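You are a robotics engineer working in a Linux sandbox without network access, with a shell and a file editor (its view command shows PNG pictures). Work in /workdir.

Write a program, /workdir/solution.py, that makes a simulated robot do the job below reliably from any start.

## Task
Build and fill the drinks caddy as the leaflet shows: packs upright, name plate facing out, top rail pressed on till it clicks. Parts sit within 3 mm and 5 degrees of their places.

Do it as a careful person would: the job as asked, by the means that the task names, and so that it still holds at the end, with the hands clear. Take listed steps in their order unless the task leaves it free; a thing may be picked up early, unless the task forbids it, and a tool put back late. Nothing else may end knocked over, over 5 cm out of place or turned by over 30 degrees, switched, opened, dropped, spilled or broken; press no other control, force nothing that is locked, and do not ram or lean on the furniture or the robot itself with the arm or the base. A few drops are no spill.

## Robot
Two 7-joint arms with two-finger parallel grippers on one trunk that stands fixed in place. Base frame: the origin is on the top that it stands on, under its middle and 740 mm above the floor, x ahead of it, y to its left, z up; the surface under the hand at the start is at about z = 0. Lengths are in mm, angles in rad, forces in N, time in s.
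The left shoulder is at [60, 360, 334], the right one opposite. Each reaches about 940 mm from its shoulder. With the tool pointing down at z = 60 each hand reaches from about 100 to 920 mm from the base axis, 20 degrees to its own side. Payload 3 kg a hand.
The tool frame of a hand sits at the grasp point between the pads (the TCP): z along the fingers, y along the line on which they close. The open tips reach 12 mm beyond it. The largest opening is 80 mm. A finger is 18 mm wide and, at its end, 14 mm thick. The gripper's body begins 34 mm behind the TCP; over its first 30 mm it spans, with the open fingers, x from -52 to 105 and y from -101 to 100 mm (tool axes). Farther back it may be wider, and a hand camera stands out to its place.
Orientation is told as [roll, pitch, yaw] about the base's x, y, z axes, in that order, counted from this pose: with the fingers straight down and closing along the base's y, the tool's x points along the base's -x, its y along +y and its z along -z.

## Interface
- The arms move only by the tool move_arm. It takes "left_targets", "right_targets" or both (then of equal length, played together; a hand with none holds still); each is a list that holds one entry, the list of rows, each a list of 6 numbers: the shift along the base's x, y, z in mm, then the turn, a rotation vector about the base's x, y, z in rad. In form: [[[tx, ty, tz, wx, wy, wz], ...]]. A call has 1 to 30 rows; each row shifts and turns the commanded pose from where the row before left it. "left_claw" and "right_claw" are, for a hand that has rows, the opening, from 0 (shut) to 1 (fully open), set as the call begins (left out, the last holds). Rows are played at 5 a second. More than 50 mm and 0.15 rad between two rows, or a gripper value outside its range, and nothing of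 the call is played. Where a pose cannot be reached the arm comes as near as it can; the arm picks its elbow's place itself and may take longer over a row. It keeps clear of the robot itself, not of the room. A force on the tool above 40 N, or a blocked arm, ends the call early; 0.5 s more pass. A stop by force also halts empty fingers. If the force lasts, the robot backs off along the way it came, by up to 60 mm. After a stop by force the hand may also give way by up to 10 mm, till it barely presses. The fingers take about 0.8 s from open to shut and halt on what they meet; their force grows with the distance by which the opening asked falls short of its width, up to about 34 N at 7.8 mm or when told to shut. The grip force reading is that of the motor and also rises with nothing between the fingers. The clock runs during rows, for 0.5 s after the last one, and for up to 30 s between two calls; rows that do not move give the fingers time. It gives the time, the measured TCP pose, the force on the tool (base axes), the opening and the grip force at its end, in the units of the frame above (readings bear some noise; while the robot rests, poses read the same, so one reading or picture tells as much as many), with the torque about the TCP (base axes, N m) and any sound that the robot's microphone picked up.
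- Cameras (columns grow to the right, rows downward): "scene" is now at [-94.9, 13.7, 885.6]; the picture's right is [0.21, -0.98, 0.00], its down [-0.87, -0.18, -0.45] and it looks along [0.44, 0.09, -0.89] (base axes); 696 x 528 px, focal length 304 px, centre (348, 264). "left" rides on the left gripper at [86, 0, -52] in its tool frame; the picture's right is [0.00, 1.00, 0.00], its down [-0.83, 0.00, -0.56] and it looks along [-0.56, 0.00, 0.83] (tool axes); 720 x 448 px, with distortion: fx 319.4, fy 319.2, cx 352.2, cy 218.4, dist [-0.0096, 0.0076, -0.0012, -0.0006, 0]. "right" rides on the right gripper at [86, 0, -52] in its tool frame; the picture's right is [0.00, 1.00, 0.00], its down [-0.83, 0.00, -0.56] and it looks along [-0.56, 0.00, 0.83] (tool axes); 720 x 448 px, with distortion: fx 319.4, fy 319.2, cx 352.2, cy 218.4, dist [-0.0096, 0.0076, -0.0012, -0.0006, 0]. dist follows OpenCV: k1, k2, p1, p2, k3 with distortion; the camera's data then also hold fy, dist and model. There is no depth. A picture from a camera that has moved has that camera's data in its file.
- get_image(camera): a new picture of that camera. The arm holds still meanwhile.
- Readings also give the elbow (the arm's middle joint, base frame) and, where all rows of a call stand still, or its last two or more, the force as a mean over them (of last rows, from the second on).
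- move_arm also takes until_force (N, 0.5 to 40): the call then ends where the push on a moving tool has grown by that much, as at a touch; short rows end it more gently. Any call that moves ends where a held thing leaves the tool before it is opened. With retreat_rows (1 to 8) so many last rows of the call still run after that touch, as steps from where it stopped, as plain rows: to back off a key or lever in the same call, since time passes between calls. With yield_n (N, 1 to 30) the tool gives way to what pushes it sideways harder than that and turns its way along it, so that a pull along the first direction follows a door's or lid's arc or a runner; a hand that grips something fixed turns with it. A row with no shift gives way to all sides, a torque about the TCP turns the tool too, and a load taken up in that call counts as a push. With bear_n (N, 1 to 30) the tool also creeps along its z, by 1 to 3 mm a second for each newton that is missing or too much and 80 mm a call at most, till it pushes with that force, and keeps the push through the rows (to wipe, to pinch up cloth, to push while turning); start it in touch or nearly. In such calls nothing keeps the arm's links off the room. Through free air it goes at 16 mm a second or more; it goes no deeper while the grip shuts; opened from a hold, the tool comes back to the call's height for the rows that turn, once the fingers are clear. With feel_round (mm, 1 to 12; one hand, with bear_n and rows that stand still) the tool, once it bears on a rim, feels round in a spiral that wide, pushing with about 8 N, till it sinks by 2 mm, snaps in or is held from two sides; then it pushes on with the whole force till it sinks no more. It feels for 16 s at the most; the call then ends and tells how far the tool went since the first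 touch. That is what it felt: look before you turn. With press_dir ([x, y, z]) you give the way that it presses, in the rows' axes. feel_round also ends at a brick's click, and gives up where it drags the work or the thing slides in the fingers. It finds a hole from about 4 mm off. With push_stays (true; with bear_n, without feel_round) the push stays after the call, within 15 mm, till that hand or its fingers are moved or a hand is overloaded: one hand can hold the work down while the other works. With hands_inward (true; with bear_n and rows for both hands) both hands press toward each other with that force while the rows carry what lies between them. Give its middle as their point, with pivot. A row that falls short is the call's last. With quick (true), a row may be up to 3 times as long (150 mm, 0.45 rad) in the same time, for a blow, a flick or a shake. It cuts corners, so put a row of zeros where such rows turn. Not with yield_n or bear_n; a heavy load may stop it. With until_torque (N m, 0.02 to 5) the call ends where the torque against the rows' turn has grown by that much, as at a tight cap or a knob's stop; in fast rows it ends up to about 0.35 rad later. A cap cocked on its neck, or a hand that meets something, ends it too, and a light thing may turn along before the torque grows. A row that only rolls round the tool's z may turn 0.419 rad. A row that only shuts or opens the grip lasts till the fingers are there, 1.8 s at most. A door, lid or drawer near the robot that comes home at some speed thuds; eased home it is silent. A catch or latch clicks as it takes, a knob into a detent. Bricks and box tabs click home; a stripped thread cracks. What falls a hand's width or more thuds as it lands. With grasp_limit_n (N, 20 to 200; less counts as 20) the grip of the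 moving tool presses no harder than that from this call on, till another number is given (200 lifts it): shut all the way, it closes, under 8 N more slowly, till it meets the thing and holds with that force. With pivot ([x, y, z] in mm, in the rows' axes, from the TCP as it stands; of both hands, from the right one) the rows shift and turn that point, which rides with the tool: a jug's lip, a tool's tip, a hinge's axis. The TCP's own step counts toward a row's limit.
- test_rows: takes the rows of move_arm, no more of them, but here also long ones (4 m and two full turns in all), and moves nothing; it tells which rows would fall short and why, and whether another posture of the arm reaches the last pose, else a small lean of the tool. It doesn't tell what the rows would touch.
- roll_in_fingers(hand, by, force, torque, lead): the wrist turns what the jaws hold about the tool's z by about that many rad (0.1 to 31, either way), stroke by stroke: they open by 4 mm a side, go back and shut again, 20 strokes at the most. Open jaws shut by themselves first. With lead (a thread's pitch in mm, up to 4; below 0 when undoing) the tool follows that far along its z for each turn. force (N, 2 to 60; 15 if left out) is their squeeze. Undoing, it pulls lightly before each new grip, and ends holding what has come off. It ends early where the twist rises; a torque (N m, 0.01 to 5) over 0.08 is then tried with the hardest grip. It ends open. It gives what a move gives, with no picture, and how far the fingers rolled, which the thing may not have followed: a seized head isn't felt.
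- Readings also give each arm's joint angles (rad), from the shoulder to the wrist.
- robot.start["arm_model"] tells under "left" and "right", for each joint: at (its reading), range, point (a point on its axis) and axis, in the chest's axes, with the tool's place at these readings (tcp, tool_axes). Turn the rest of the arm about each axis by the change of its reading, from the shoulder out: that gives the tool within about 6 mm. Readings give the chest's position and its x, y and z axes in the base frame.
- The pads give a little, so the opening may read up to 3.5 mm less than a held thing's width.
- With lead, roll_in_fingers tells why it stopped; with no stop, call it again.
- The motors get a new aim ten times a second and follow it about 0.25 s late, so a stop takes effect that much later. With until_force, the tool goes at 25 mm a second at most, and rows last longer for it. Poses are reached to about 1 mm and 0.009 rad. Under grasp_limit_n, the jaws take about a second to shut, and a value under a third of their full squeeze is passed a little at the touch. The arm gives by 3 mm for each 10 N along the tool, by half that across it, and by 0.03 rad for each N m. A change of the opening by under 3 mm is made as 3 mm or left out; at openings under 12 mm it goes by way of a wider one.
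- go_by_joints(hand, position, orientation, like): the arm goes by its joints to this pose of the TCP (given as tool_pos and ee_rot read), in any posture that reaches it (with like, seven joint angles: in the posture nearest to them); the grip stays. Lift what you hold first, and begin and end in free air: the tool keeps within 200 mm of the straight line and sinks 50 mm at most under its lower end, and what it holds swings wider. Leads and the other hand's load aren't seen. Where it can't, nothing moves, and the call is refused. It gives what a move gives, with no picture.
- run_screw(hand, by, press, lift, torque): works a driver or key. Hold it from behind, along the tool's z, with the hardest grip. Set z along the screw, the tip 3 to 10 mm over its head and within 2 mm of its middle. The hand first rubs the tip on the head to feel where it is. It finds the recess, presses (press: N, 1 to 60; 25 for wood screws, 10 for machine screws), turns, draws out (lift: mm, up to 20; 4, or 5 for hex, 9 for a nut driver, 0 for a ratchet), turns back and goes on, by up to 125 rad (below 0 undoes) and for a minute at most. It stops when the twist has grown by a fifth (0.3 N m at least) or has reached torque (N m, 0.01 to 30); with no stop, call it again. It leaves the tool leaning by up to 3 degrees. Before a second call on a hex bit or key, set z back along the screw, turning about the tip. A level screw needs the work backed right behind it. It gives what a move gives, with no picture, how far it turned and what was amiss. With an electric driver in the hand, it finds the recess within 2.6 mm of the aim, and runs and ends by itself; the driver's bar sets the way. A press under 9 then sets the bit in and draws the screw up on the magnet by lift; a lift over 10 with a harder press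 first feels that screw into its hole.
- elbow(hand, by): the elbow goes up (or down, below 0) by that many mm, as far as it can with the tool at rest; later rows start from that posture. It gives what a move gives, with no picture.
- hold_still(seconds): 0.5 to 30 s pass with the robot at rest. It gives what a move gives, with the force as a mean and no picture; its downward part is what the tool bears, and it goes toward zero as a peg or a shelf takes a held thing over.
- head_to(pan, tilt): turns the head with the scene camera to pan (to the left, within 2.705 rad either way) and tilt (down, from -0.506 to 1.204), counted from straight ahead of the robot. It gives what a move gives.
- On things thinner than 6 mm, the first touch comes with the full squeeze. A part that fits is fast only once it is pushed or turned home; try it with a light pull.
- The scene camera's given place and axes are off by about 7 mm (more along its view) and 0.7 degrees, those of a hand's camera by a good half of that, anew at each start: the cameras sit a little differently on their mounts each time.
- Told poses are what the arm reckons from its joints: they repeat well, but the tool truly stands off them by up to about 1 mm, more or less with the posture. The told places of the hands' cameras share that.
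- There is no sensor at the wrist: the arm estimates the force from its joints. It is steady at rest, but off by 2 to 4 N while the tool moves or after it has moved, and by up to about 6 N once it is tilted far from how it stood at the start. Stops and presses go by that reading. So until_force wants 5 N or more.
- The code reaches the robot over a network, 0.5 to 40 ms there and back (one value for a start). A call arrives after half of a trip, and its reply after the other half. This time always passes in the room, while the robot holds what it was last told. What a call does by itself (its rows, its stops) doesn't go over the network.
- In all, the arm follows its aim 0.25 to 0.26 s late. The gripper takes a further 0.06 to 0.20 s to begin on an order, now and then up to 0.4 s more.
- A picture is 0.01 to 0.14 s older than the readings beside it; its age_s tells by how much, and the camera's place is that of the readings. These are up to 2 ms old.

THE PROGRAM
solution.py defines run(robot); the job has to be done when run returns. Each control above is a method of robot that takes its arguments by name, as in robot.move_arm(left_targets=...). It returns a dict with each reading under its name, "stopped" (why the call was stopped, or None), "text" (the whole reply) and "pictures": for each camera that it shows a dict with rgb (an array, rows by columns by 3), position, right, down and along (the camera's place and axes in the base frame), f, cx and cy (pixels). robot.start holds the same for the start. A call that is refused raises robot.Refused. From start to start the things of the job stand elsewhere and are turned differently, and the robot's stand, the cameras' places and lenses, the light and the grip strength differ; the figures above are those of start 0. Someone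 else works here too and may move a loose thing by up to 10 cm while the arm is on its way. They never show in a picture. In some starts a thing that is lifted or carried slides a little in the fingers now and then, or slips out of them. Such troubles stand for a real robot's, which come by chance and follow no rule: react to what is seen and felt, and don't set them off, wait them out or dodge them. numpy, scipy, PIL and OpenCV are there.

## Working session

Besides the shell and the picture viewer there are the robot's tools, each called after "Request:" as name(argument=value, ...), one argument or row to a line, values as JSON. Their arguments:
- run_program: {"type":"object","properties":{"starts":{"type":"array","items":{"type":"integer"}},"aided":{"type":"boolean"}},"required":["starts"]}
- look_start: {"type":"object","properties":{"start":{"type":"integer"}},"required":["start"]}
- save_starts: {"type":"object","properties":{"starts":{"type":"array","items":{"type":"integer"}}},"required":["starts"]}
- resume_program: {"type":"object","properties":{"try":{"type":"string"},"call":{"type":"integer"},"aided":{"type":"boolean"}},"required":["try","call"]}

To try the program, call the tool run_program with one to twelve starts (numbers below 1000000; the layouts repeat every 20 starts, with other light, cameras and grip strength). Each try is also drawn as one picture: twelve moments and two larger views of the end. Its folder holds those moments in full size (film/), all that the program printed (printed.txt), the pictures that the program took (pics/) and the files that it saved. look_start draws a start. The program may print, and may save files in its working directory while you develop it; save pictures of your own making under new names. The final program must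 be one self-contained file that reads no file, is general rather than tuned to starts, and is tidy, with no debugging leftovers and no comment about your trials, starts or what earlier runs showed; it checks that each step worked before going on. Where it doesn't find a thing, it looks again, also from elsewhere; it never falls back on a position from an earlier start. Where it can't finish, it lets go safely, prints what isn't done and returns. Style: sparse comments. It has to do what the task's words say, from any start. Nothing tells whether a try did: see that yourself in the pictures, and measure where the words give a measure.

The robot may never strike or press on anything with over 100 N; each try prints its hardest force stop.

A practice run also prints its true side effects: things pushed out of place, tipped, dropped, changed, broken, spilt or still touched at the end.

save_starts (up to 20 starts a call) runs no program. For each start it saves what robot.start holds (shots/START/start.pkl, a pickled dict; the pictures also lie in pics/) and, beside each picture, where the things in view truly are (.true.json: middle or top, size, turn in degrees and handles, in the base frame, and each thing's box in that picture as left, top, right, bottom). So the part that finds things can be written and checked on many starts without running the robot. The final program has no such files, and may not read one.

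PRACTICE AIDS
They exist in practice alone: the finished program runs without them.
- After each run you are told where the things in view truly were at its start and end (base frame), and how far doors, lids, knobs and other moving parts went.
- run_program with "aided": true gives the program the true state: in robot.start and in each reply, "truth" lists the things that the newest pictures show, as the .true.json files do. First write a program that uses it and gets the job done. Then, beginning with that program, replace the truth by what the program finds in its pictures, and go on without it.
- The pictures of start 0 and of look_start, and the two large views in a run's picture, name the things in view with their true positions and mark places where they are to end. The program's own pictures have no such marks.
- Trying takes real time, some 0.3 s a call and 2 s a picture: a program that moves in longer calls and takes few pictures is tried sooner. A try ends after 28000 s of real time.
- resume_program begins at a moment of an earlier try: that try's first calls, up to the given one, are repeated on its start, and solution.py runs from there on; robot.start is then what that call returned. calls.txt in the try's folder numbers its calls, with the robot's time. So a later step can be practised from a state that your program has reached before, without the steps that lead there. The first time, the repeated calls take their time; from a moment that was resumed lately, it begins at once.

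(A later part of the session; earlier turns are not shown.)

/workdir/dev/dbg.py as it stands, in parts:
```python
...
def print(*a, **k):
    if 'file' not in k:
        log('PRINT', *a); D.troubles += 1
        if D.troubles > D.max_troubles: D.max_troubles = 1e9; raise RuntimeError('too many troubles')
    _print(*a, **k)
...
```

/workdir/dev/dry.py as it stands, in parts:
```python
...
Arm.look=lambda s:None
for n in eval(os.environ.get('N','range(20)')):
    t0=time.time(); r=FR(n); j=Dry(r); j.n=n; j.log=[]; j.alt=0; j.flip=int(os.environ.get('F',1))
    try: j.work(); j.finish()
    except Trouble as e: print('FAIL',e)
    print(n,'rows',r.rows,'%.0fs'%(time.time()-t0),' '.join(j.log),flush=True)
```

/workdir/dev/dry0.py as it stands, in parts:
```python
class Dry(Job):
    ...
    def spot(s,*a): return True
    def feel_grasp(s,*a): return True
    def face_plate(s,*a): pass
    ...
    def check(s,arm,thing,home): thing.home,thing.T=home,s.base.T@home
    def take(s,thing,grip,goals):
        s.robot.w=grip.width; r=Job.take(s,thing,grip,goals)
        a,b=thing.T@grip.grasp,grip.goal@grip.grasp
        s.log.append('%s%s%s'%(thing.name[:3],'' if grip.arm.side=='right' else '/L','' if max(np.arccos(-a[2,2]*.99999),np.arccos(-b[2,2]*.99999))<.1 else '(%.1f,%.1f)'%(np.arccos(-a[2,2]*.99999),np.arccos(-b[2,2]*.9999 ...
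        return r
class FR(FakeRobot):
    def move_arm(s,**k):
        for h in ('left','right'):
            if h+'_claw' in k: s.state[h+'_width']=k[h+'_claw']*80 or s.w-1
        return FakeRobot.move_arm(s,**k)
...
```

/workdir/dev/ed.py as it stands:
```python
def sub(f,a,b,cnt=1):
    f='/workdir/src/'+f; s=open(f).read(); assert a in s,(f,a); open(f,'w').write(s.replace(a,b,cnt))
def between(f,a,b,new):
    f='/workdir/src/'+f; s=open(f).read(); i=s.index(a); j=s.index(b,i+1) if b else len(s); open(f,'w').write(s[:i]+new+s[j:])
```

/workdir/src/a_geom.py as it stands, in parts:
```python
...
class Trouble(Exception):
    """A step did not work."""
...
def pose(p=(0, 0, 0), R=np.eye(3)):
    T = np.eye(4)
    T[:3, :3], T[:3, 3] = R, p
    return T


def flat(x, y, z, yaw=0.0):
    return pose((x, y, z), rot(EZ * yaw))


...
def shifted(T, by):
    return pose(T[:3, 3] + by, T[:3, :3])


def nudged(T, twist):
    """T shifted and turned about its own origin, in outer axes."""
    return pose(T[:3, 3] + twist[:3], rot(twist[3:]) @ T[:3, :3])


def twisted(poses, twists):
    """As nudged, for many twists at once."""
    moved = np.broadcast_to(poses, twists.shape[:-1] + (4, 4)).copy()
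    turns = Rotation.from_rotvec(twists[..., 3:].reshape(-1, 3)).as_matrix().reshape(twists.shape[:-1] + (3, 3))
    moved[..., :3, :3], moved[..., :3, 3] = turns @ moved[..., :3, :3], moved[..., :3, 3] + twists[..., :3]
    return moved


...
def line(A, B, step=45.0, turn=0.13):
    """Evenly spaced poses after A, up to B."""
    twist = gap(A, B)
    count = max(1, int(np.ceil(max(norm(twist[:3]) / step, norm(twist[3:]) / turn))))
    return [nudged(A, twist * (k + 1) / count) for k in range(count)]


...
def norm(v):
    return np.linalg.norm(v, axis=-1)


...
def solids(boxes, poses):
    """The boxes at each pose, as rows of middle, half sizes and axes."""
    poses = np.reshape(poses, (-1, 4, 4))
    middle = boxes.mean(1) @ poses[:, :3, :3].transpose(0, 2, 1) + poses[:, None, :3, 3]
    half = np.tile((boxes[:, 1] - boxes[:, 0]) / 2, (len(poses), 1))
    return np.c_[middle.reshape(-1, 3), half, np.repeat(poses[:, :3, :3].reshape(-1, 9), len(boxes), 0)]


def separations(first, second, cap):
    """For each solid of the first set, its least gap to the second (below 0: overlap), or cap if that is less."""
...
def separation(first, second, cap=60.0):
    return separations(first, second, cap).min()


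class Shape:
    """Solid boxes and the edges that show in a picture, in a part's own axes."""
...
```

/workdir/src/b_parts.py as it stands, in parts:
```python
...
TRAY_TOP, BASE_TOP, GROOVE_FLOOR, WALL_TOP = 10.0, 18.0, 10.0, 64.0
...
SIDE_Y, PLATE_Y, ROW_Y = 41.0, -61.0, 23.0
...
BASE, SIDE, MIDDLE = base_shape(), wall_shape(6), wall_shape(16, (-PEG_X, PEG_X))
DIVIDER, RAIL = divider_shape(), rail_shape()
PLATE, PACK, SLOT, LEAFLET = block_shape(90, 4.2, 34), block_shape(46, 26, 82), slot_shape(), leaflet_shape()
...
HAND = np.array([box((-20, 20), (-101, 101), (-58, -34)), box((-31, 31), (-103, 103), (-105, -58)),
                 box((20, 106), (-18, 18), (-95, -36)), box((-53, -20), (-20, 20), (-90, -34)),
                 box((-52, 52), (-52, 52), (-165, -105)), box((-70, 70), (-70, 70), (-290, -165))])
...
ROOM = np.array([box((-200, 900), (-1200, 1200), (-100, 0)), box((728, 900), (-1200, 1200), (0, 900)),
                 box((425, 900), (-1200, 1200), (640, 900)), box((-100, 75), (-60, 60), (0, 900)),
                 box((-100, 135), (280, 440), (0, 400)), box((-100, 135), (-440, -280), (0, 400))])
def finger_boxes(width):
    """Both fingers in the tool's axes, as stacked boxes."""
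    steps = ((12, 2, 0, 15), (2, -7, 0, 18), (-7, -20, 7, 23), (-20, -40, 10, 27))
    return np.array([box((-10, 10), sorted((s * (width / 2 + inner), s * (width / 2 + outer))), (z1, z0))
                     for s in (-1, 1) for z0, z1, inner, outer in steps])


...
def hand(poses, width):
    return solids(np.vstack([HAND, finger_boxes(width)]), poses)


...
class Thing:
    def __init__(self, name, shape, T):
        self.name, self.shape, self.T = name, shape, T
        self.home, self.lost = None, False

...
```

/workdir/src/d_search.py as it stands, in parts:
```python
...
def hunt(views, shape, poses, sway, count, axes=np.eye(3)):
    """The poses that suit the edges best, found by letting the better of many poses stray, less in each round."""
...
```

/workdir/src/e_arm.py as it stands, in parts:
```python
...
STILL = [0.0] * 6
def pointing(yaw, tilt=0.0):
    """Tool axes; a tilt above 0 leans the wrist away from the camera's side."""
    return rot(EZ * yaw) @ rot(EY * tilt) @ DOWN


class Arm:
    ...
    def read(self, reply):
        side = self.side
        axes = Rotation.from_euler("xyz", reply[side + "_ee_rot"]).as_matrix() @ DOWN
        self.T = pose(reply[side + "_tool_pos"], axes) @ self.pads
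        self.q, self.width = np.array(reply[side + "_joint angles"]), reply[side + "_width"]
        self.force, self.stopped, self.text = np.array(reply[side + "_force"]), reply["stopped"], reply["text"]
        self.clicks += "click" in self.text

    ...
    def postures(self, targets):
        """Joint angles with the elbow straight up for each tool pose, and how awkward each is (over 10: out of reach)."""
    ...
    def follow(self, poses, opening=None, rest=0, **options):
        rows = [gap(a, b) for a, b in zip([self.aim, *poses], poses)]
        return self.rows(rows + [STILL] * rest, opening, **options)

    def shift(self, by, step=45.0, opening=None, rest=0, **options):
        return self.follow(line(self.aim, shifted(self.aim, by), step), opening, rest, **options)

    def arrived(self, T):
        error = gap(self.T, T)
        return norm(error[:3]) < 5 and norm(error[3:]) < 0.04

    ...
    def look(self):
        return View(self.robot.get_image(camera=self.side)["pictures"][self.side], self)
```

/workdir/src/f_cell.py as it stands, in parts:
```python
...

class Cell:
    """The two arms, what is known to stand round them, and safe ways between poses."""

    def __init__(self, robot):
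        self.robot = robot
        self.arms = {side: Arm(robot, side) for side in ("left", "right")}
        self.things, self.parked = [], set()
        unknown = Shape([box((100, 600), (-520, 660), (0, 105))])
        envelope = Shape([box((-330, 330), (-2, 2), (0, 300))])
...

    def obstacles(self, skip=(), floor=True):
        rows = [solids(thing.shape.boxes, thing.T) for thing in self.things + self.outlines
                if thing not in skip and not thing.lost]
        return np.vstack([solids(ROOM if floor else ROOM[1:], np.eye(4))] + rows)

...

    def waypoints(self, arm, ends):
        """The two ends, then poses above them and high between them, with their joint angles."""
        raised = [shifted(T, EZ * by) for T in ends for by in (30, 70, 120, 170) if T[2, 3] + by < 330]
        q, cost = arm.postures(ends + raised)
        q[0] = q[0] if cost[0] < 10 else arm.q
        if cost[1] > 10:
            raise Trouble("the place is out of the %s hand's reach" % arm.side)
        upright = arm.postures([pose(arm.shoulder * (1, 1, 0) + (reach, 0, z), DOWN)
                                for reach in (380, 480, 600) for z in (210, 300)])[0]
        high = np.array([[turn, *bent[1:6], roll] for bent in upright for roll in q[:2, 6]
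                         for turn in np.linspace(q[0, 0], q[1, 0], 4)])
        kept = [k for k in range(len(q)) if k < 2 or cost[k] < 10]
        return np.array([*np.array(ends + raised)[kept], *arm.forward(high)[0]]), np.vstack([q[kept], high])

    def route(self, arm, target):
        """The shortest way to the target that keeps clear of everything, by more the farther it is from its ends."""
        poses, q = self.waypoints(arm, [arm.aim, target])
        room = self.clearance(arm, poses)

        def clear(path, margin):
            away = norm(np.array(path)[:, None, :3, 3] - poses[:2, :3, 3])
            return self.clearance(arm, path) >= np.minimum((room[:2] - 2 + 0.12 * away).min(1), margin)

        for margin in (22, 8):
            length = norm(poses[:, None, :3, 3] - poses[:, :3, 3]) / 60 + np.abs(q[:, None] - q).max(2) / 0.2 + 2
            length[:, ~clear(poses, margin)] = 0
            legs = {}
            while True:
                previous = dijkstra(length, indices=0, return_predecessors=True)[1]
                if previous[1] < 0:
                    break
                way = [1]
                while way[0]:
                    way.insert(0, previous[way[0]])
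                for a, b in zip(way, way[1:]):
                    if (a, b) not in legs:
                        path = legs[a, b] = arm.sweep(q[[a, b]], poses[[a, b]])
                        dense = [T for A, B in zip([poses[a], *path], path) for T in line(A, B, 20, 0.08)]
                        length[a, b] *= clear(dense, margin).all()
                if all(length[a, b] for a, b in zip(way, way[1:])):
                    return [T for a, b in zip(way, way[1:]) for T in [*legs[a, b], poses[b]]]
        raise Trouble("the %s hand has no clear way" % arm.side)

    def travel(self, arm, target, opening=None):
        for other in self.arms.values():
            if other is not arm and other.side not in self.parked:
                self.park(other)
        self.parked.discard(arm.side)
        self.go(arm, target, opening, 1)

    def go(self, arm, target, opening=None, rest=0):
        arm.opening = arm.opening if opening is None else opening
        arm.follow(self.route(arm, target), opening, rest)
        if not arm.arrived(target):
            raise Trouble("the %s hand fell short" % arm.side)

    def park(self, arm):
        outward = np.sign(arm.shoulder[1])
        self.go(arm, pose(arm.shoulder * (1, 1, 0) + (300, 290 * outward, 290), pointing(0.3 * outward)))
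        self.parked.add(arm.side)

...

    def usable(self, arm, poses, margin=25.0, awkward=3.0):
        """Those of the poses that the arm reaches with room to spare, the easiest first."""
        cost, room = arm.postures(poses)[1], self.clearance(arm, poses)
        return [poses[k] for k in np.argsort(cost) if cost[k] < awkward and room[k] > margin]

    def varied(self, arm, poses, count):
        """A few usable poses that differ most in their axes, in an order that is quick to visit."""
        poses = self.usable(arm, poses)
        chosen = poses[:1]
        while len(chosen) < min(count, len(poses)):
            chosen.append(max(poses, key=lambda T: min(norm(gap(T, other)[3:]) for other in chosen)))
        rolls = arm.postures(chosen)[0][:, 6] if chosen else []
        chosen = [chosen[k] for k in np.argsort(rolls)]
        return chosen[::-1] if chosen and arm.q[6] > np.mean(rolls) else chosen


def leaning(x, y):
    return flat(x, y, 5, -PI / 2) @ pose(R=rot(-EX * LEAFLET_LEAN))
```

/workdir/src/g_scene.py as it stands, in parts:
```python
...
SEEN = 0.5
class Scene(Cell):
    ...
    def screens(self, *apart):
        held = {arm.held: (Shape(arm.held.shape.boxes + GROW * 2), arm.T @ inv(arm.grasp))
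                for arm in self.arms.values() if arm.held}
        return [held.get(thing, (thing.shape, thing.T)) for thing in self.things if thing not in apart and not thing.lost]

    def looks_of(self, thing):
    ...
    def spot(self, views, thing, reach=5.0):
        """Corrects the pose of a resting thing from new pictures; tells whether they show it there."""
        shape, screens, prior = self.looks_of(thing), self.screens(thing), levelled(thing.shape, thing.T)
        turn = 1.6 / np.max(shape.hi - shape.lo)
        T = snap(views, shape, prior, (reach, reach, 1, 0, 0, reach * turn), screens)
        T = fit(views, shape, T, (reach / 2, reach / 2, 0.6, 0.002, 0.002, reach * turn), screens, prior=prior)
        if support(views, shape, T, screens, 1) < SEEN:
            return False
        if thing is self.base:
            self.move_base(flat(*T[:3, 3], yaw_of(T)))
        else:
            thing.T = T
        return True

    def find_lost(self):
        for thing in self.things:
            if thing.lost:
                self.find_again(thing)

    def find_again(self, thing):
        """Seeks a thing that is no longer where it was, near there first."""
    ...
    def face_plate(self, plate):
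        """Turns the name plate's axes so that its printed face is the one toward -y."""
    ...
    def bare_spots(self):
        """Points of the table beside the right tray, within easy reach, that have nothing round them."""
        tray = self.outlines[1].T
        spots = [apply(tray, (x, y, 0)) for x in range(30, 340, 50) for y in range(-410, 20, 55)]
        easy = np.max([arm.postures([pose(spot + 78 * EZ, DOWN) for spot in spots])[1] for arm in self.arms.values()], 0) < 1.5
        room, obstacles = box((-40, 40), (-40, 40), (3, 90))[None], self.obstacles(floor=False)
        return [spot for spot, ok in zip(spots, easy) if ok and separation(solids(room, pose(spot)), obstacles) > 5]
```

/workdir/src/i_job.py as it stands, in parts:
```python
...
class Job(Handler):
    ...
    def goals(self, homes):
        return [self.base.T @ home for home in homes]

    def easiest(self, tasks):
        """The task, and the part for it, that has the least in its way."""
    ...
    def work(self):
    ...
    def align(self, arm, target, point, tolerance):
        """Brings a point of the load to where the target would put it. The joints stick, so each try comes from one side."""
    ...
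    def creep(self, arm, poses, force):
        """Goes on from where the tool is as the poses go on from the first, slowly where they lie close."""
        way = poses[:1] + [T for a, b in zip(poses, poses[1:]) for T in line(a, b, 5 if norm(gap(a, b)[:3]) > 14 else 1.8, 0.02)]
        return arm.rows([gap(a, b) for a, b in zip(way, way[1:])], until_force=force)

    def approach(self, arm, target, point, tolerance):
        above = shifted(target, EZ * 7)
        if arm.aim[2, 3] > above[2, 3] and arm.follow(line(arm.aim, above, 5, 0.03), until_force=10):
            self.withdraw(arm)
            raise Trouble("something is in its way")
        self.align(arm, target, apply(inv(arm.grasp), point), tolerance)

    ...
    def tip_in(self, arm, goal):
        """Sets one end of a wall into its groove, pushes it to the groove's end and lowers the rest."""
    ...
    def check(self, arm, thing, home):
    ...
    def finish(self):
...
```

```bash
cd /workdir && cp -r src /tmp/src_012 && cat > /tmp/e.py <<'EOF'
from ed import *
# ---- cell: the other arm as an obstacle, higher ways for loads, meeting poses
between('f_cell.py','    def obstacles(self','    def waypoints(self','''    def other(self, arm):
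        return self.arms["left" if arm.side == "right" else "right"]

    def obstacles(self, skip=(), floor=True):
        held = [arm.held for arm in self.arms.values()]
        rows = [solids(thing.shape.boxes, thing.T) for thing in self.things + self.outlines
                if thing not in skip and thing not in held and not thing.lost]
        return np.vstack([solids(ROOM if floor else ROOM[1:], np.eye(4))] + rows)

    def clearance(self, arm, poses, alone=False):
        """The gap that the hand and its load leave at each of these tool poses."""
        other, obstacles = self.other(arm), self.obstacles()
        if not alone and other.side not in self.parked:
            obstacles = np.vstack([obstacles, *other.bulk([other.T])])
        return np.min([separations(part, obstacles, 55).reshape(len(poses), -1).min(1) for part in arm.bulk(poses)], 0)

''')
between('f_cell.py','        def clear(path, margin):','            length = norm(','''        def clear(path, margin):
            away = np.maximum(norm(np.array(path)[:, None, :2, 3] - poses[:2, :2, 3]) - 5, 0)
            return self.clearance(arm, path) >= np.minimum((room[:2] - 2 + margin / 100 * away).min(1), margin)

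        for margin in (50, 22, 8) if arm.held else (22, 8):
''')
between('f_cell.py','    def travel(self','    def go(self','''    def travel(self, arm, target, opening=None):
        other = self.other(arm)
        if other.side not in self.parked and not other.held:
            self.park(other)
        self.parked.discard(arm.side)
        self.go(arm, target, opening, 1)

''')
between('f_cell.py','    def usable(self','    def varied(self','''    def usable(self, arm, poses, margin=25.0, awkward=3.0):
        """Those of the poses that the arm reaches with room to spare, the easiest first."""
        cost, room = arm.postures(poses)[1], self.clearance(arm, poses, not self.other(arm).held)
        return [poses[k] for k in np.argsort(cost) if cost[k] < awkward and room[k] > margin]

    def meeting(self, first, relative, penalties):
        """A pose in free air for one hand from which the other reaches one of the relative poses, and which one."""
        second, inward = self.other(first), -np.sign(first.shoulder[1])
        options = [(pose(at, rot(EX * inward * lean) @ rot(-EY * out) @ pointing(roll * PI / 6)), 0.5 * k)
                   for k, at in enumerate(MEETING_PLACES) for lean in (0.1, 0.45, 0.8, 1.15, 1.45)
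                   for out in (-0.2, 0.25, 0.7) for roll in range(12)]
        poses, cost = (np.array(column) for column in zip(*options))
        cost += first.postures(poses)[1] + 100 * (self.clearance(first, poses, True) < 25)
        theirs = poses[:, None] @ np.array(relative)
        i, j = np.nonzero((cost < 5)[:, None] & (theirs[..., 2, 2] < 0.15) & (inward * theirs[..., 1, 2] < 0.05))
        total = cost[i] + np.array(penalties)[j] + 2 * np.maximum(theirs[i, j, 2, 2] + 0.4, 0)
        i, j, total = (column[np.argsort(total)[:1500]] for column in (i, j, total))
        if len(i):
            total += np.maximum(*(second.postures(theirs[i, j] @ pose(-EZ * back))[1] for back in (0, HOVER)))
        for k in np.argsort(total)[:50]:
            if total[k] < 30 and self.clearance(second, theirs[i[k], j[k]][None], True)[0] > 25:
                return poses[i[k]], j[k]
        raise Trouble("the hands cannot meet")

''')
sub('f_cell.py','class Cell:','''HOVER = 40.0
MEETING_PLACES = ((560, -190, 200), (480, -90, 230), (400, 0, 270))


class Cell:''')
sub('e_arm.py','    def arrived(self, T):','''    def bulk(self, poses):
        """The solids of the hand, as it is and as it is told to open, and of its load at these tool poses."""
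        load = [solids(self.held.shape.boxes, np.array(poses) @ inv(self.grasp))] if self.held else []
        return [hand(poses, self.width), hand(poses, self.opening), *load]

    def arrived(self, T):''')
sub('g_scene.py','''        return [held.get(thing, (thing.shape, thing.T)) for thing in self.things if thing not in apart and not thing.lost]
''','''        return [held.get(thing, (thing.shape, thing.T)) for thing in self.things if thing not in apart and not thing.lost]
''')
sub('g_scene.py','(reach, reach, 1, 0, 0, reach * turn), screens)','(reach, reach, 1.2, 0, 0, reach * turn), screens)')
sub('g_scene.py','(reach / 2, reach / 2, 0.6, 0.002, 0.002, reach * turn)','(reach / 2, reach / 2, 1, 0.003, 0.003, reach * turn)')
sub('b_parts.py','''        self.home, self.lost = None, False''','''        self.home, self.lost, self.missed = None, False, []''')
EOF
PYTHONPATH=dev python3 /tmp/e.py
cat > src/h_handling.py <<'EOF'


# ---------------------------------------------------------------- choosing grips

# Where along a standing part the pads may go, how far below its top, and where along a lying one.
GRIPS = {PLATE: ((0, -20, 20), (7,), (0, -25, 25)), SIDE: ((0, -28, 28, -84, 84), (8, 5), (-28, 28, -84, 84)),
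         MIDDLE: ((0, -28, 28, -56, 56), (10,), (-28, 28)), DIVIDER: ((-ROW_Y, ROW_Y), (4.5,), (-ROW_Y, ROW_Y)),
         RAIL: ((0, -25, 25), (7.5,), (0, -40, 40)), PACK: ((0,), (10, 5), (0, -14, 14, -28, 28))}
BODY_HEIGHTS = {MIDDLE: (0, WALL_TOP - GROOVE_FLOOR), RAIL: RAIL.boxes[0, :, 2]}
TILTS = (0, -0.2, 0.2, -0.38, 0.38, -0.6, 0.6, -0.8, 0.8)
OPEN_BY, LET_GO_BY, TIP = 12.0, 3.0, 12.6
# How far above its place a part is when the pictures for aiming are taken.
AIMING_HEIGHTS = {PLATE: (110, 17), SIDE: (130, 17), MIDDLE: (130, 17), DIVIDER: (70,), PACK: (92,), RAIL: (55,)}

Grip = namedtuple("Grip", "cost arm grasp width goal", defaults=[None])


def upward(T):
    """The axis of a resting thing that points most nearly up, in its own axes."""
    k = np.abs(T[2, :3]).argmax()
    return np.eye(3)[k] * np.sign(T[2, k])


def grips_from(arm, shape, up):
    """The ways to take a part from its side `up`."""
    lo, hi = shape.lo.copy(), shape.hi.copy()
    lo[2], hi[2] = BODY_HEIGHTS.get(shape, (lo[2], hi[2]))
    size, top = hi - lo, (lo + hi) / 2 + up * (hi - lo) / 2
    offsets, depths, lying = GRIPS[shape]
    if not up[2]:
        deepest = size @ np.abs(up) - TIP
        offsets, depths = lying, [depth for depth in (11, 6, 2) if depth < deepest] or [deepest]
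    found = []
    for across in np.eye(3)[(up == 0) & (size < 60)]:
        along = np.cross(across, up)
        for x, depth, yaw, tilt in itertools.product(offsets, depths, (0, PI), TILTS):
            if abs(x) + 8 < size @ np.abs(along) / 2:
                grasp = pose(top, np.c_[along, across, up]) @ pose((x, 0, -depth), pointing(yaw, tilt))
                cost = abs(x) / 25 + 0.1 * (depths[0] - depth) + abs(across[0] * up[2]) + across[2] * abs(up[0]) * 3
                found.append(Grip(cost, arm, grasp, size @ across))
    return found


def effort(arm, poses, lift):
    """How awkward it is to hold each tool pose, and to rise from it."""
    raised = poses + np.outer((0, 0, lift, 0), (0, 0, 0, 1))
    return np.maximum(arm.postures(poses)[1], arm.postures(raised)[1]) + 2 * np.arccos(-poses[:, 2, 2].clip(-1, 1)) ** 2


def cheapest(grips, limit=30):
    return sorted((grip for grip in grips if grip.cost < limit), key=lambda grip: grip.cost)


def beside(grip, others):
    """Those of the other grips for which the hand that has this grip leaves room."""
    if not others:
        return []
    poses = np.array([[other.grasp, other.grasp @ pose(-EZ * HOVER)] for other in others])
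    theirs = np.vstack([hand(pair, other.width + OPEN_BY) for pair, other in zip(poses, others)])
    own = hand([grip.grasp, grip.grasp @ pose(-EZ * HOVER)], grip.width + OPEN_BY)
    room = separations(theirs, own, 25).reshape(len(others), -1).min(1)
    return [other._replace(cost=other.cost + (25 - free) / 10) for other, free in zip(others, room) if free > 8]


class Planner(Scene):
    def picks(self, thing, arm):
        """The grips with which an arm reaches a resting thing."""
        grips, obstacles = grips_from(arm, thing.shape, upward(thing.T)), self.obstacles([thing, *self.loose(PACK)])
        poses = thing.T @ np.array([grip.grasp for grip in grips])
        free = np.array([separation(hand(shifted(T, 2 * EZ), grip.width + OPEN_BY), obstacles, 8) for T, grip in zip(poses, grips)])
        cost = effort(arm, poses, 60) + (8 - free) / 5 + 100 * (free < 2) + (arm.side in self.parked)
        for missed in thing.missed:
            cost += [2 * (norm(gap(missed.grasp, grip.grasp)[:3]) < 8) + 2 * (missed.arm is arm)
                     + 4 * (missed.arm is arm and np.allclose(missed.grasp, grip.grasp)) for grip in grips]
        return cheapest([grip._replace(cost=grip.cost + more) for grip, more in zip(grips, cost)], 50)

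    def deliveries(self, thing, grips, goals):
        """One arm's grips, each with every goal that it reaches."""
        pairs = [grip._replace(goal=goal) for grip in grips for goal in goals if (goal @ grip.grasp)[2, 2] < -0.3][:3000]
        if not pairs:
            return []
        cost = effort(pairs[0].arm, np.array([grip.goal @ grip.grasp for grip in pairs]), AIMING_HEIGHTS[thing.shape][0])
        return cheapest([grip._replace(cost=grip.cost + more) for grip, more in zip(pairs, cost)], 60)

    def least_blocked(self, thing, grips, taking, fixed=()):
        """The grips that have only loose packs in their way, and the fewest of those; each with these packs."""
        loose = [pack for pack in self.loose(PACK) if pack is not thing and not pack.lost and pack not in fixed]
        packs, obstacles = [solids(PACK.boxes, pack.T) for pack in loose], self.obstacles([thing, *loose])
        found = []
        for grip in grips[:500]:
            swept = []
            if taking:
                swept.append(hand([shifted(thing.T @ grip.grasp, EZ * z) for z in (2, HOVER)], grip.width + OPEN_BY))
            if grip.goal is not None:
                swept.append(hand([shifted(grip.goal @ grip.grasp, EZ * z) for z in (0, HOVER)], grip.width + LET_GO_BY))
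            if separation(np.vstack(swept), obstacles, 4) < 0.5:
                continue
            if grip.goal is not None:
                swept.append(solids(thing.shape.boxes, shifted(grip.goal, EZ * 20)))
            found.append((grip, [pack for pack, solid in zip(loose, packs) if separation(np.vstack(swept), solid, 4) < 3.5]))
            if sum(not blocking for _, blocking in found) == 30:
                break
        fewest = min((len(blocking) for _, blocking in found), default=0)
        return [(grip, blocking) for grip, blocking in found if len(blocking) == fewest]

    def last_grips(self, thing, arm, goals, fixed=()):
        """The grips that an arm could be given in the air to take the thing to one of the goals."""
        grips = self.deliveries(thing, grips_from(arm, thing.shape, EZ), goals)
        grips = {grip.grasp.tobytes(): grip for grip in grips[::-1]}.values()
        return self.least_blocked(thing, cheapest(grips), False, fixed)

    def choose(self, thing, goals, fixed=()):
        """The grip to take a thing with, and the packs that have to make way; without a goal if it has to change hands."""
        picks = {arm: self.picks(thing, arm) for arm in self.arms.values()}
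        direct = cheapest([grip for grips in picks.values() for grip in self.deliveries(thing, grips, goals)], 60)
        options = self.least_blocked(thing, direct, True, fixed)[:1]
        if not options or options[0][1] or options[0][0].cost > 6:
            for arm, grips in picks.items():
                last = self.last_grips(thing, self.other(arm), goals, fixed)
                for grip, blocking in self.least_blocked(thing, grips, True, fixed) if last else ():
                    onward = cheapest(beside(grip, [other for other, _ in last]))
                    if onward:
                        options.append((grip._replace(cost=grip.cost + onward[0].cost + 4), blocking + last[0][1]))
        return min(options, key=lambda option: option[0].cost + 6 * len(option[1]), default=(None, None))


# ---------------------------------------------------------------- taking, passing and setting down

class Handler(Planner):
    def fetch(self, thing, goals, waiting=()):
        """Takes the thing so that it can go to one of goals(), after setting aside the packs in the way; gives the arm."""
        for _ in range(12):
            self.find_lost()
            grip, blocking = self.choose(thing, goals(), waiting)
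            if grip is None:
                return None
            if blocking:
                self.set_aside(blocking[0], (*waiting, thing))
            elif self.take(thing, grip):
                return grip.arm
        raise Trouble("it could not be taken")

    def take(self, thing, grip):
        arm, before = grip.arm, thing.T
        thing.missed.append(grip)
        self.travel(arm, shifted(thing.T @ grip.grasp, EZ * HOVER), grip.width + OPEN_BY)
        thing.lost = not self.spot([arm.look()], thing)
        if thing.lost or norm(gap(before, thing.T)[:2]) > 4:
            thing.missed.pop()
            return False
        if not self.close_on(thing, grip, EZ):
            return False
        thing.missed = []
        if arm.follow(line(arm.aim, shifted(arm.aim, EZ * 12), 4) + [shifted(arm.aim, EZ * HOVER)]):
            raise Trouble("it is stuck")
        return True

    def close_on(self, thing, grip, away):
        """Comes in from the direction `away` and grips; tells whether that worked."""
        arm, target = grip.arm, thing.T @ grip.grasp
        for start, end in ((22, 12), (12, 0)):
            lag = gap(arm.T, arm.aim) * (end == 0)
            way = [nudged(shifted(target, away * d), lag) for d in (start, end)]
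            if arm.follow(way[:end > 0] + line(*way, 4), until_force=10):
                arm.shift(away * 0.8)
                break
        if norm(gap(arm.T, target)[:3]) < 3.5:
            arm.rows([STILL], 0)
            if max(grip.width - 4.5, 0.5) < arm.width < grip.width + 2:
                miss = gap(np.eye(4), inv(target) @ arm.T) * (1, 0, 1, 0, 1, 0)
                arm.held, arm.grasp = thing, grip.grasp @ nudged(np.eye(4), miss)
                arm.span, arm.opening = arm.width, grip.width
                return True
            arm.rows([STILL], grip.width + OPEN_BY)
        self.withdraw(arm, away)
        return False

    def withdraw(self, arm, away=EZ):
        arm.shift(away * HOVER, 20, rest=2)

    def let_go(self, arm, by, away=EZ):
        thing, arm.held = arm.held, None
        thing.T = arm.T @ inv(arm.grasp)
        arm.rows([STILL], arm.opening + by)
        self.withdraw(arm, away)

    def feel_grasp(self, arm, view):
        """Measures in a picture how the load sits between the fingers; tells how well that is borne out."""
        shape, axes = arm.held.shape, view.tool[:3, :3]
        start = view.tool @ inv(arm.grasp)
        T = fit([view], shape, snap([view], shape, start, (1.8, 2, 0.6, 0, 0, 0), axes=axes),
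                (1.5, 1.5, 0.7, 0.003, 0.008, 0.01), prior=start, axes=axes)
        arm.grasp = inv(T) @ view.tool
        return support([view], shape, T, swell=2)

    def inspect(self, arm):
        """Shows the load to the other hand's camera from the side, to find how it has slid."""
        other, shape = self.other(arm), arm.held.shape
        cameras = [pose((0, 0, 25), rot(EX * side * (PI / 2 + lean)) @ rot(EY * swing) @ rot(EZ * roll * PI / 2)) @ pose(-EZ * 250)
                   for side in (-1, 1) for lean in (0, 0.3) for swing in (-0.35, 0, 0.35) for roll in range(4)]
        relative = np.array(cameras) @ inv(other.mount)
        here, k = self.meeting(arm, relative, np.zeros(len(relative)))
        self.travel(arm, here)
        view = self.view(other, here @ relative[k])
        screens, axes = [(Shape(np.vstack([HAND, finger_boxes(arm.width)])), arm.T)], arm.T[:3, :3]
        random = np.random.default_rng(0)
        slides = random.normal(size=(60000, 6)) * (9, 1, 10, 0, 0.8, 0) * random.random((60000, 1)) ** 0.5
        poses = hunt([view], shape, arm.T @ twisted(np.eye(4), slides) @ inv(arm.grasp), (3, 0.5, 3, 0, 0.05, 0), 8, axes)
        poses = [fit([view], shape, T, (3, 1.5, 3, 0.006, 0.05, 0.006), screens, axes=axes) for T in poses]
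        T = max(poses, key=lambda T: support([view], shape, T, screens, 1))
        if support([view], shape, T, screens, 1) < SEEN:
            raise Trouble("it is not clear to see between the fingers")
        change = gap(inv(arm.grasp), inv(arm.T) @ T) * (1, 0, 1, 0, 1, 0)
        arm.grasp = inv(nudged(inv(arm.grasp), change))
        self.feel_grasp(arm, arm.look())
        self.park(other)

    def hand_over(self, giver, goals):
        """Passes the load to the other hand: to a grip that suits the goals, or to one from which it can come back."""
        thing, taker = giver.held, self.other(giver)
        own = Grip(0, giver, giver.grasp, giver.opening)
        grips = beside(own, [grip for grip, blocking in self.last_grips(thing, taker, goals) if not blocking])
        if not grips:
            back = [grip for grip, blocking in self.last_grips(thing, giver, goals) if not blocking]
            sides = [grip for up in (EZ, -EZ, EX, -EX) for grip in grips_from(taker, thing.shape, up)]
            grips = list(itertools.islice((grip for grip in cheapest(beside(own, sides)) if beside(grip, back)), 40))
        if not grips:
            raise Trouble("there is no room for the other hand")
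        here, k = self.meeting(giver, [inv(giver.grasp) @ grip.grasp for grip in grips], [grip.cost for grip in grips])
        self.travel(giver, here)
        if self.feel_grasp(giver, giver.look()) < SEEN:
            return self.inspect(giver)
        thing.T = giver.T @ inv(giver.grasp)
        self.travel(taker, thing.T @ grips[k].grasp @ pose(-EZ * HOVER), grips[k].width + OPEN_BY)
        views, screens = [taker.look()], [(Shape(np.vstack([HAND, finger_boxes(giver.width)])), giver.T)]
        found = snap(views, thing.shape, thing.T, (4, 4, 3, 0, 0, 0), screens, taker.T[:3, :3])
        thing.T = fit(views, thing.shape, found, (2.5, 2.5, 1.5, 0.012, 0.012, 0.012), screens, prior=thing.T, axes=taker.T[:3, :3])
        if support(views, thing.shape, thing.T, screens, 2) < SEEN or not self.close_on(thing, grips[k], -taker.T[:3, 2]):
            return self.inspect(giver)
        self.let_go(giver, OPEN_BY, -giver.T[:3, 2])
        self.park(giver)

    def ready(self, thing, goals, height=0):
        """The grip and goal with which the held thing can come down to this height, after changing hands if need be."""
        for _ in range(6):
            arm = next(arm for arm in self.arms.values() if arm.held is thing)
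            grips = self.deliveries(thing, [Grip(0, arm, arm.grasp, arm.opening)], [shifted(goal, EZ * height) for goal in goals])
            for grip, _ in self.least_blocked(thing, grips, False)[:1]:
                return grip._replace(goal=shifted(grip.goal, -EZ * height))
            self.hand_over(arm, goals)
        raise Trouble("it cannot be held as it has to be")

    def spots_for(self, up):
        """Poses for a pack on the bare table, with its side `up` on top."""
        R = Rotation.align_vectors([EZ], [up])[0].as_matrix()
        rest = pose(-R @ (0, 0, 41) + EZ * (np.abs(up) @ (PACK.hi - PACK.lo) / 2), R)
        return [flat(*spot, yaw) @ rest for spot in self.bare_spots() for yaw in np.arange(8) * PI / 4]

    def set_aside(self, pack, waiting=()):
        """Stands a pack on a bare spot, or else lays it there as it lies."""
        for up in (lambda: EZ, lambda: upward(pack.T)):
            if self.fetch(pack, lambda: self.spots_for(up()), waiting):
                return self.set_down(self.ready(pack, self.spots_for(up())))
        raise Trouble("the %s pack cannot be gripped" % pack.name)

    def set_down(self, grip):
        arm, thing, goal = grip.arm, grip.arm.held, grip.goal
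        self.travel(arm, shifted(goal, EZ * 25) @ arm.grasp)
        if self.feel_grasp(arm, arm.look()) < SEEN:
            self.inspect(arm)
            return self.set_down(self.ready(thing, self.spots_for(upward(goal))))
        above, below = (shifted(goal, EZ * z) @ arm.grasp for z in (5, -4))
        arm.follow(line(arm.aim, above, 5, 0.05) + line(above, below, 1.5), until_force=7)
        self.let_go(arm, 20)
        thing.T = pose(thing.T[:3, 3] * (1, 1, 0) + goal[2, 3] * EZ, goal[:3, :3])
        thing.lost = not self.spot([arm.look()], thing, 7)
EOF
cat > /tmp/e.py <<'EOF'
from ed import *
between('i_job.py','# The heights at which','GROOVE_DEPTH =','''# The heights at which a part that goes straight down changes between creeping and moving freely.
STRAIGHT_IN = {DIVIDER: (50, 43, 26, 19, 4, -3), PACK: (51, 43, 4, -3), RAIL: (40, 33, 18, 10)}
# The height under which a part has passed all that it can catch on.
LOOSE_AT = {PLATE: 4.5, SIDE: 4.5, MIDDLE: 4.5, DIVIDER: 19.5, PACK: 20, RAIL: 3}
''')
between('i_job.py','    def easiest(self','    def work(self','''    def easiest(self, tasks):
        """The task, and the part for it, that has the least in its way."""
        options = []
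        for task in sorted(tasks, key=lambda task: norm(self.goals(task[2])[0][:3, 3] - self.arms["left"].shoulder)):
            for thing in self.loose(task[1]):
                if thing.name == task[0]:
                    grip, blocking = self.choose(thing, self.goals(task[2]))
                    options.append((grip.cost / 10 + len(blocking) if grip else 99, task, thing))
                    if options[-1][0] < 0.35:
                        return task, thing
        return min(options, key=lambda option: option[0])[1:]

''')
between('i_job.py','    def install(self','    def align(self','''    def holder(self, thing):
        return next((arm for arm in self.arms.values() if arm.held is thing), None)

    def install(self, thing, homes):
        doubtful = False
        for _ in range(8):
            try:
                for arm in self.arms.values():
                    if arm.held not in (None, thing):
                        self.set_down(self.ready(arm.held, self.spots_for(EZ)))
                if not self.holder(thing):
                    self.get(thing, homes)
                elif doubtful:
                    self.inspect(self.holder(thing))
                grip = self.ready(thing, self.goals(homes), LOOSE_AT[thing.shape])
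                home = min(homes, key=lambda home: norm(gap(self.base.T @ home, grip.goal)[3:]))
                return self.insert(grip.arm, home, doubtful)
            except Trouble as trouble:
                print("%s: %s" % (thing.name, trouble))
                doubtful = bool(self.holder(thing))
        raise Trouble("the %s would not go in" % thing.name)

    def get(self, thing, homes):
        if thing.shape is PLATE:
            self.find_lost()
            self.face_plate(thing)
        for _ in range(3):
            if self.fetch(thing, lambda: self.goals(homes)):
                return
            if thing.shape is not PACK:
                break
            self.set_aside(thing)
        raise Trouble("no grip suits it")

    def aim(self, arm, home, inspected):
        """Hovers over the place and measures base and load in the same picture."""
        heights = AIMING_HEIGHTS[arm.held.shape]
        for height in heights:
            target = shifted(self.base.T @ home, EZ * height) @ arm.grasp
            if height == heights[0]:
                self.travel(arm, target)
            elif arm.follow(line(arm.aim, target, 5, 0.03), rest=2, until_force=10):
                self.withdraw(arm)
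                raise Trouble("something is in its way")
            view = arm.look()
            clear = self.feel_grasp(arm, view)
            if height != heights[0]:
                self.spot([view], self.base, 1.2)
            elif clear < (0.4 if inspected else 0.6):
                raise Trouble("it may have slid in the fingers")
            elif not self.spot([view], self.base):
                self.find_again(self.base)
                raise Trouble("the base has been moved")

''')
between('i_job.py','    def insert(self','    def check(self','''    def lowest(self, arm, goal):
        """How far down the load can come before the hand meets something."""
        obstacles = self.obstacles()
        return next(z for z in np.r_[-3:60:0.5]
                    if z > 59 or separation(hand(shifted(goal, EZ * max(z, 0)) @ arm.grasp, arm.opening), obstacles, 1) > 0.3)

    def feel_in(self, arm, force):
        """Bears on the rim and feels round for the opening."""
        arm.rows([STILL], bear_n=force, feel_round=3, press_dir=[0, 0, -1])
        arm.aim = arm.T

    def slide_in(self, arm, goal):
        shape, lowest = arm.held.shape, self.lowest(arm, goal)
        heights = np.maximum(STRAIGHT_IN[shape], lowest)
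        way = [shifted(goal, EZ * z) @ arm.grasp for z in heights]
        self.approach(arm, way[0], np.zeros(3), 0.8 if shape is PACK else 0.4)
        for _ in range(3):
            stopped, now = self.creep(arm, way, 12), self.height(arm, goal)
            if not stopped or now < max(heights[-1], 0) + 2.5:
                return
            self.feel_in(arm, 10)
            high = self.height(arm, goal)
            if high > now - 1.5 or high < max(heights[-1], 0) + 1.5:
                return
            way = [shifted(goal, EZ * z) @ arm.grasp for z in (high, *heights[heights < high])]

    def insert(self, arm, home, inspected):
        thing, shape = arm.held, arm.held.shape
        self.aim(arm, home, inspected)
        goal = self.base.T @ home
        if shape in STRAIGHT_IN:
            self.slide_in(arm, goal)
        else:
            self.tip_in(arm, goal)
        if shape is RAIL:
            self.press(arm, goal)
        high = self.height(arm, goal)
        if high > LOOSE_AT[shape] + 1:
            arm.shift(EZ * (min(AIMING_HEIGHTS[shape][0], 70) - high), 10)
            raise Trouble("it stopped %.0f mm above its place" % high)
        self.let_go(arm, LET_GO_BY if shape is PACK else 6)
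        self.check(arm, thing, home)

    def press(self, arm, goal):
        arm.shift(-EZ * (self.height(arm, goal) + 10), 1.2, until_force=35)

''')
EOF
PYTHONPATH=dev python3 /tmp/e.py
python3 - <<'EOF'
import re
s=open('/workdir/dev/dry0.py').read()
s=s.replace("def feel_grasp(s,*a): return True","def feel_grasp(s,*a): return 1\n    def hand_over(s,giver,goals):\n        th=giver.held; Job.hand_over(s,giver,goals); s.log.append('<H%d,%d>'%(giver.meet,s.other(giver).postures([s.other(giver).T])[1][0]))\n    def let_go(s,arm,*a):\n        arm.meet=arm.postures([arm.T])[1][0]; Job.let_go(s,arm,*a)\n    def close_on(s,thing,grip,away):\n        s.robot.w=grip.width; return Job.close_on(s,thing,grip,away)")
s=s[:s.index("    def take(s")]+'''    def take(s,thing,grip):
        r=Job.take(s,thing,grip); a=thing.T@grip.grasp
        s.log.append('%s%s(%.1f%s;c%.0f)'%(thing.name[:3],'' if grip.arm.side=='right' else '/L',np.arccos(-a[2,2]*.99999),',x%d'%grip.grasp[0,3] if abs(grip.grasp[0,3])>24 else '',grip.cost))
        return r
    def set_down(s,grip):
        s.log.append('>aside' if grip.goal[2,2]>.9 else '>lying'); Job.set_down(s,grip)
    def insert(s,arm,home,i):
        b=s.base.T@home@arm.grasp; s.log.append('>%.1f;%d '%(np.arccos(-b[2,2]*.99999),arm.postures([b])[1][0])); Job.insert(s,arm,home,i)
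'''+s[s.index("class FR("):]+'''
snap=lambda views,shape,T,*a,**k:T
fit=lambda views,shape,T,*a,**k:T
support=lambda *a,**k:1
'''
open('/workdir/dev/dry0.py','w').write(s)
open('/workdir/dev/dry.py','w').write('''for n in eval(os.environ.get('N','range(20)')):
    t0=time.time(); r=FR(n); j=Dry(r); j.n=n; j.log=[]; j.alt=0; j.flip=int(os.environ.get('F',1))
    try: j.work(); j.finish()
    except Trouble as e: print('FAIL',e)
    print(n,'rows',r.rows,'%.0fs'%(time.time()-t0),''.join(j.log),flush=True)
''')
EOF
export OMP_NUM_THREADS=1 OPENBLAS_NUM_THREADS=1
(N="(4,0,1)" timeout 550 dev/r.sh dev/fake.py dev/dry0.py dev/dry.py > /tmp/d1.txt 2>&1 &  N="(14,3,7)" timeout 550 dev/r.sh dev/fake.py dev/dry0.py dev/dry.py > /tmp/d2.txt 2>&1; wait); cat /tmp/d1.txt /tmp/d2.txt
```

```text
mint: no grip suits it
mint: no grip suits it
mint: no grip suits it
mint: no grip suits it
mint: no grip suits it
mint: no grip suits it
mint: no grip suits it
mint: no grip suits it
FAIL the mint would not go in
4 rows 2685 87s coc/L(0.0;c0)>asidecof/L(0.2;c0)>asidenam(0.4;c2)>0.4;0 lon/L(0.6;c3)>0.6;0 lon/L(0.2;c2)>0.2;0 mid/L(0.2;c1)>0.2;0 div/L(0.2;c3)>0.2;1 div(0.4;c3)>0.4;0 div(0.4;c2)>0.4;0 min(0.0;c0)>asidediv(0.2;c1)>0.2;0 div/L(0.4;c6)>0.4;1 mal/L(0.4;c2)>0.4;0 cha/L(0.2;c0)>0.2;0 cof/L(0.2;c0)>0.2;0 lem/L(0.2;c0)>asideber/L(0.2;c1)>0.2;0 lem/L(0.2;c2)>0.2;0 coc/L(0.0;c1)>0.0;0 ora/L(0.0;c1)>0.0;0 min/L(0.2;c0)>asidemin/L(0.2;c0)>asidemin/L(0.2;c0)>asidemin/L(0.2;c0)>asidemin/L(0.2;c0)>asidemin/L(0.2;c0)>asidemin/L(0.2;c0)>asidemin/L(0.2;c0)>asidemin/L(0.2;c0)>asidemin/L(0.2;c0)>asidemin/L(0.2;c0)>asidemin/L(0.2;c0)>asidemin/L(0.2;c0)>asidemin/L(0.2;c0)>asidemin/L(0.2;c0)>asidemin/L(0.2;c0)>asidemin/L(0.2;c0)>asidemin/L(0.2;c0)>asidemin/L(0.2;c0)>asidemin/L(0.2;c0)>asidemin/L(0.2;c0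)>asidemin/L(0.2;c0)>asidemin/L(0.2;c0)>asidemin/L(0.2;c0)>aside
cocoa: no grip suits it
cocoa: no grip suits it
cocoa: no grip suits it
cocoa: no grip suits it
cocoa: no grip suits it
cocoa: no grip suits it
cocoa: no grip suits it
cocoa: no grip suits it
FAIL the cocoa would not go in
0 rows 2500 65s nam(0.2;c7)>0.2;3 lon/L(0.4;c3)>0.4;0 lon/L(0.4,x-84;c4)>0.4;0 mid/L(0.2;c2)>0.2;0 div(0.4;c3)>0.4;0 div(0.4;c2)>0.4;0 div(0.4;c2)>0.4;0 div(0.2;c3)>0.2;0 div(0.4;c2)>0.4;0 cof(0.2;c1)>0.2;0 cha(0.0;c1)>0.0;0 mal(0.0;c1)>0.0;0 ber(0.4;c6)<H0,0>>0.4;0 ora/L(0.4;c2)>0.4;0 min/L(0.0;c1)>0.0;0 lem(0.2;c8)<H0,0>>0.0;1 coc/L(0.0;c0)>asidecoc/L(0.2;c0)>asidecoc/L(0.2;c0)>asidecoc/L(0.2;c0)>asidecoc/L(0.2;c0)>asidecoc/L(0.2;c0)>asidecoc/L(0.2;c0)>asidecoc/L(0.2;c0)>asidecoc/L(0.2;c0)>asidecoc/L(0.2;c0)>asidecoc/L(0.2;c0)>asidecoc/L(0.2;c0)>asidecoc/L(0.2;c0)>asidecoc/L(0.2;c0)>asidecoc/L(0.2;c0)>asidecoc/L(0.2;c0)>asidecoc/L(0.2;c0)>asidecoc/L(0.2;c0)>asidecoc/L(0.2;c0)>asidecoc/L(0.2;c0)>asidecoc/L(0.2;c0)>asidecoc/L(0.2;c0)>asidecoc/L(0.2;c0)>asidecoc/L(0.2;c0)>aside
name plate: no grip suits it
name plate: no grip suits it
name plate: no grip suits it
name plate: no grip suits it
name plate: no grip suits it
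name plate: no grip suits it
name plate: no grip suits it
name plate: no grip suits it
FAIL the name plate would not go in
1 rows 0 3s 
orange: no grip suits it
orange: no grip suits it
orange: no grip suits it
orange: no grip suits it
orange: no grip suits it
orange: no grip suits it
orange: no grip suits it
orange: no grip suits it
FAIL the orange would not go in
14 rows 2508 66s coc/L(0.0;c0)>asidenam/L(0.2;c5)>0.2;1 lon/L(0.2;c2)>0.2;0 lon/L(0.6;c2)>0.6;0 mid/L(0.2;c2)>0.2;0 div(0.4;c3)>0.4;0 div(0.4;c3)>0.4;1 div(0.4;c2)>0.4;0 min(0.0;c0)>asidediv(0.2;c1)>0.2;0 div(0.2;c1)>0.2;0 ber(0.4;c2)>0.4;0 cof/L(0.2;c1)>0.2;0 cha/L(0.2;c0)>0.2;0 mal/L(0.2;c1)>0.2;0 coc/L(0.2;c2)>0.2;0 min(0.0;c2)>0.0;0 ora(0.0;c0)>asidelem(0.0;c3)>0.0;1 ora(0.0;c0)>asideora(0.0;c0)>asideora(0.0;c0)>asideora(0.0;c0)>asideora(0.0;c0)>asideora(0.0;c0)>asideora(0.0;c0)>asideora(0.0;c0)>asideora(0.0;c0)>asideora(0.0;c0)>asideora(0.0;c0)>asideora(0.0;c0)>asideora(0.0;c0)>asideora(0.0;c0)>asideora(0.0;c0)>asideora(0.0;c0)>asideora(0.0;c0)>asideora(0.0;c0)>asideora(0.0;c0)>asideora(0.0;c0)>asideora(0.0;c0)>asideora(0.0;c0)>asideora(0.0;c0)>asideora(0.0;c0)>aside
cocoa: no grip suits it
cocoa: no grip suits it
cocoa: no grip suits it
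cocoa: no grip suits it
cocoa: no grip suits it
cocoa: no grip suits it
cocoa: no grip suits it
cocoa: no grip suits it
FAIL the cocoa would not go in
3 rows 2652 80s ber/L(0.0;c0)>asidenam(0.2;c8)>0.2;3 lon/L(0.6;c3)>0.6;0 lon/L(0.2;c3)>0.2;1 mid/L(0.2;c2)>0.2;0 div(0.4;c3)>0.4;0 div(0.4;c3)>0.4;1 div(0.2;c3)>0.2;0 min(0.0;c1)>asidediv(0.2;c1)>0.2;0 div(0.2;c1)>0.2;0 ber/L(0.4;c3)>0.4;0 cha/L(0.2;c0)>0.2;0 mal/L(0.2;c1)>0.2;0 coc/L(0.0;c1)>asidecof/L(0.2;c1)>0.2;0 ora/L(0.4;c2)>0.4;0 min/L(0.2;c1)>0.2;0 lem(0.4;c9)<H0,0>>0.0;1 coc/L(0.2;c0)>asidecoc/L(0.2;c0)>asidecoc/L(0.2;c0)>asidecoc/L(0.2;c0)>asidecoc/L(0.2;c0)>asidecoc/L(0.2;c0)>asidecoc/L(0.2;c0)>asidecoc/L(0.2;c0)>asidecoc/L(0.2;c0)>asidecoc/L(0.2;c0)>asidecoc/L(0.2;c0)>asidecoc/L(0.2;c0)>asidecoc/L(0.2;c0)>asidecoc/L(0.2;c0)>asidecoc/L(0.2;c0)>asidecoc/L(0.2;c0)>asidecoc/L(0.2;c0)>asidecoc/L(0.2;c0)>asidecoc/L(0.2;c0)>asidecoc/L(0.2;c0)>asidecoc/L(0.2;c0)>asidecoc/L(0.2;c0)>asidecoc/L(0.2;c0)>asidecoc/L(0.2;c0)>aside
name plate: no grip suits it
name plate: no grip suits it
name plate: no grip suits it
name plate: no grip suits it
name plate: no grip suits it
name plate: no grip suits it
name plate: no grip suits it
name plate: no grip suits it
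FAIL the name plate would not go in
7 rows 0 3s 
```

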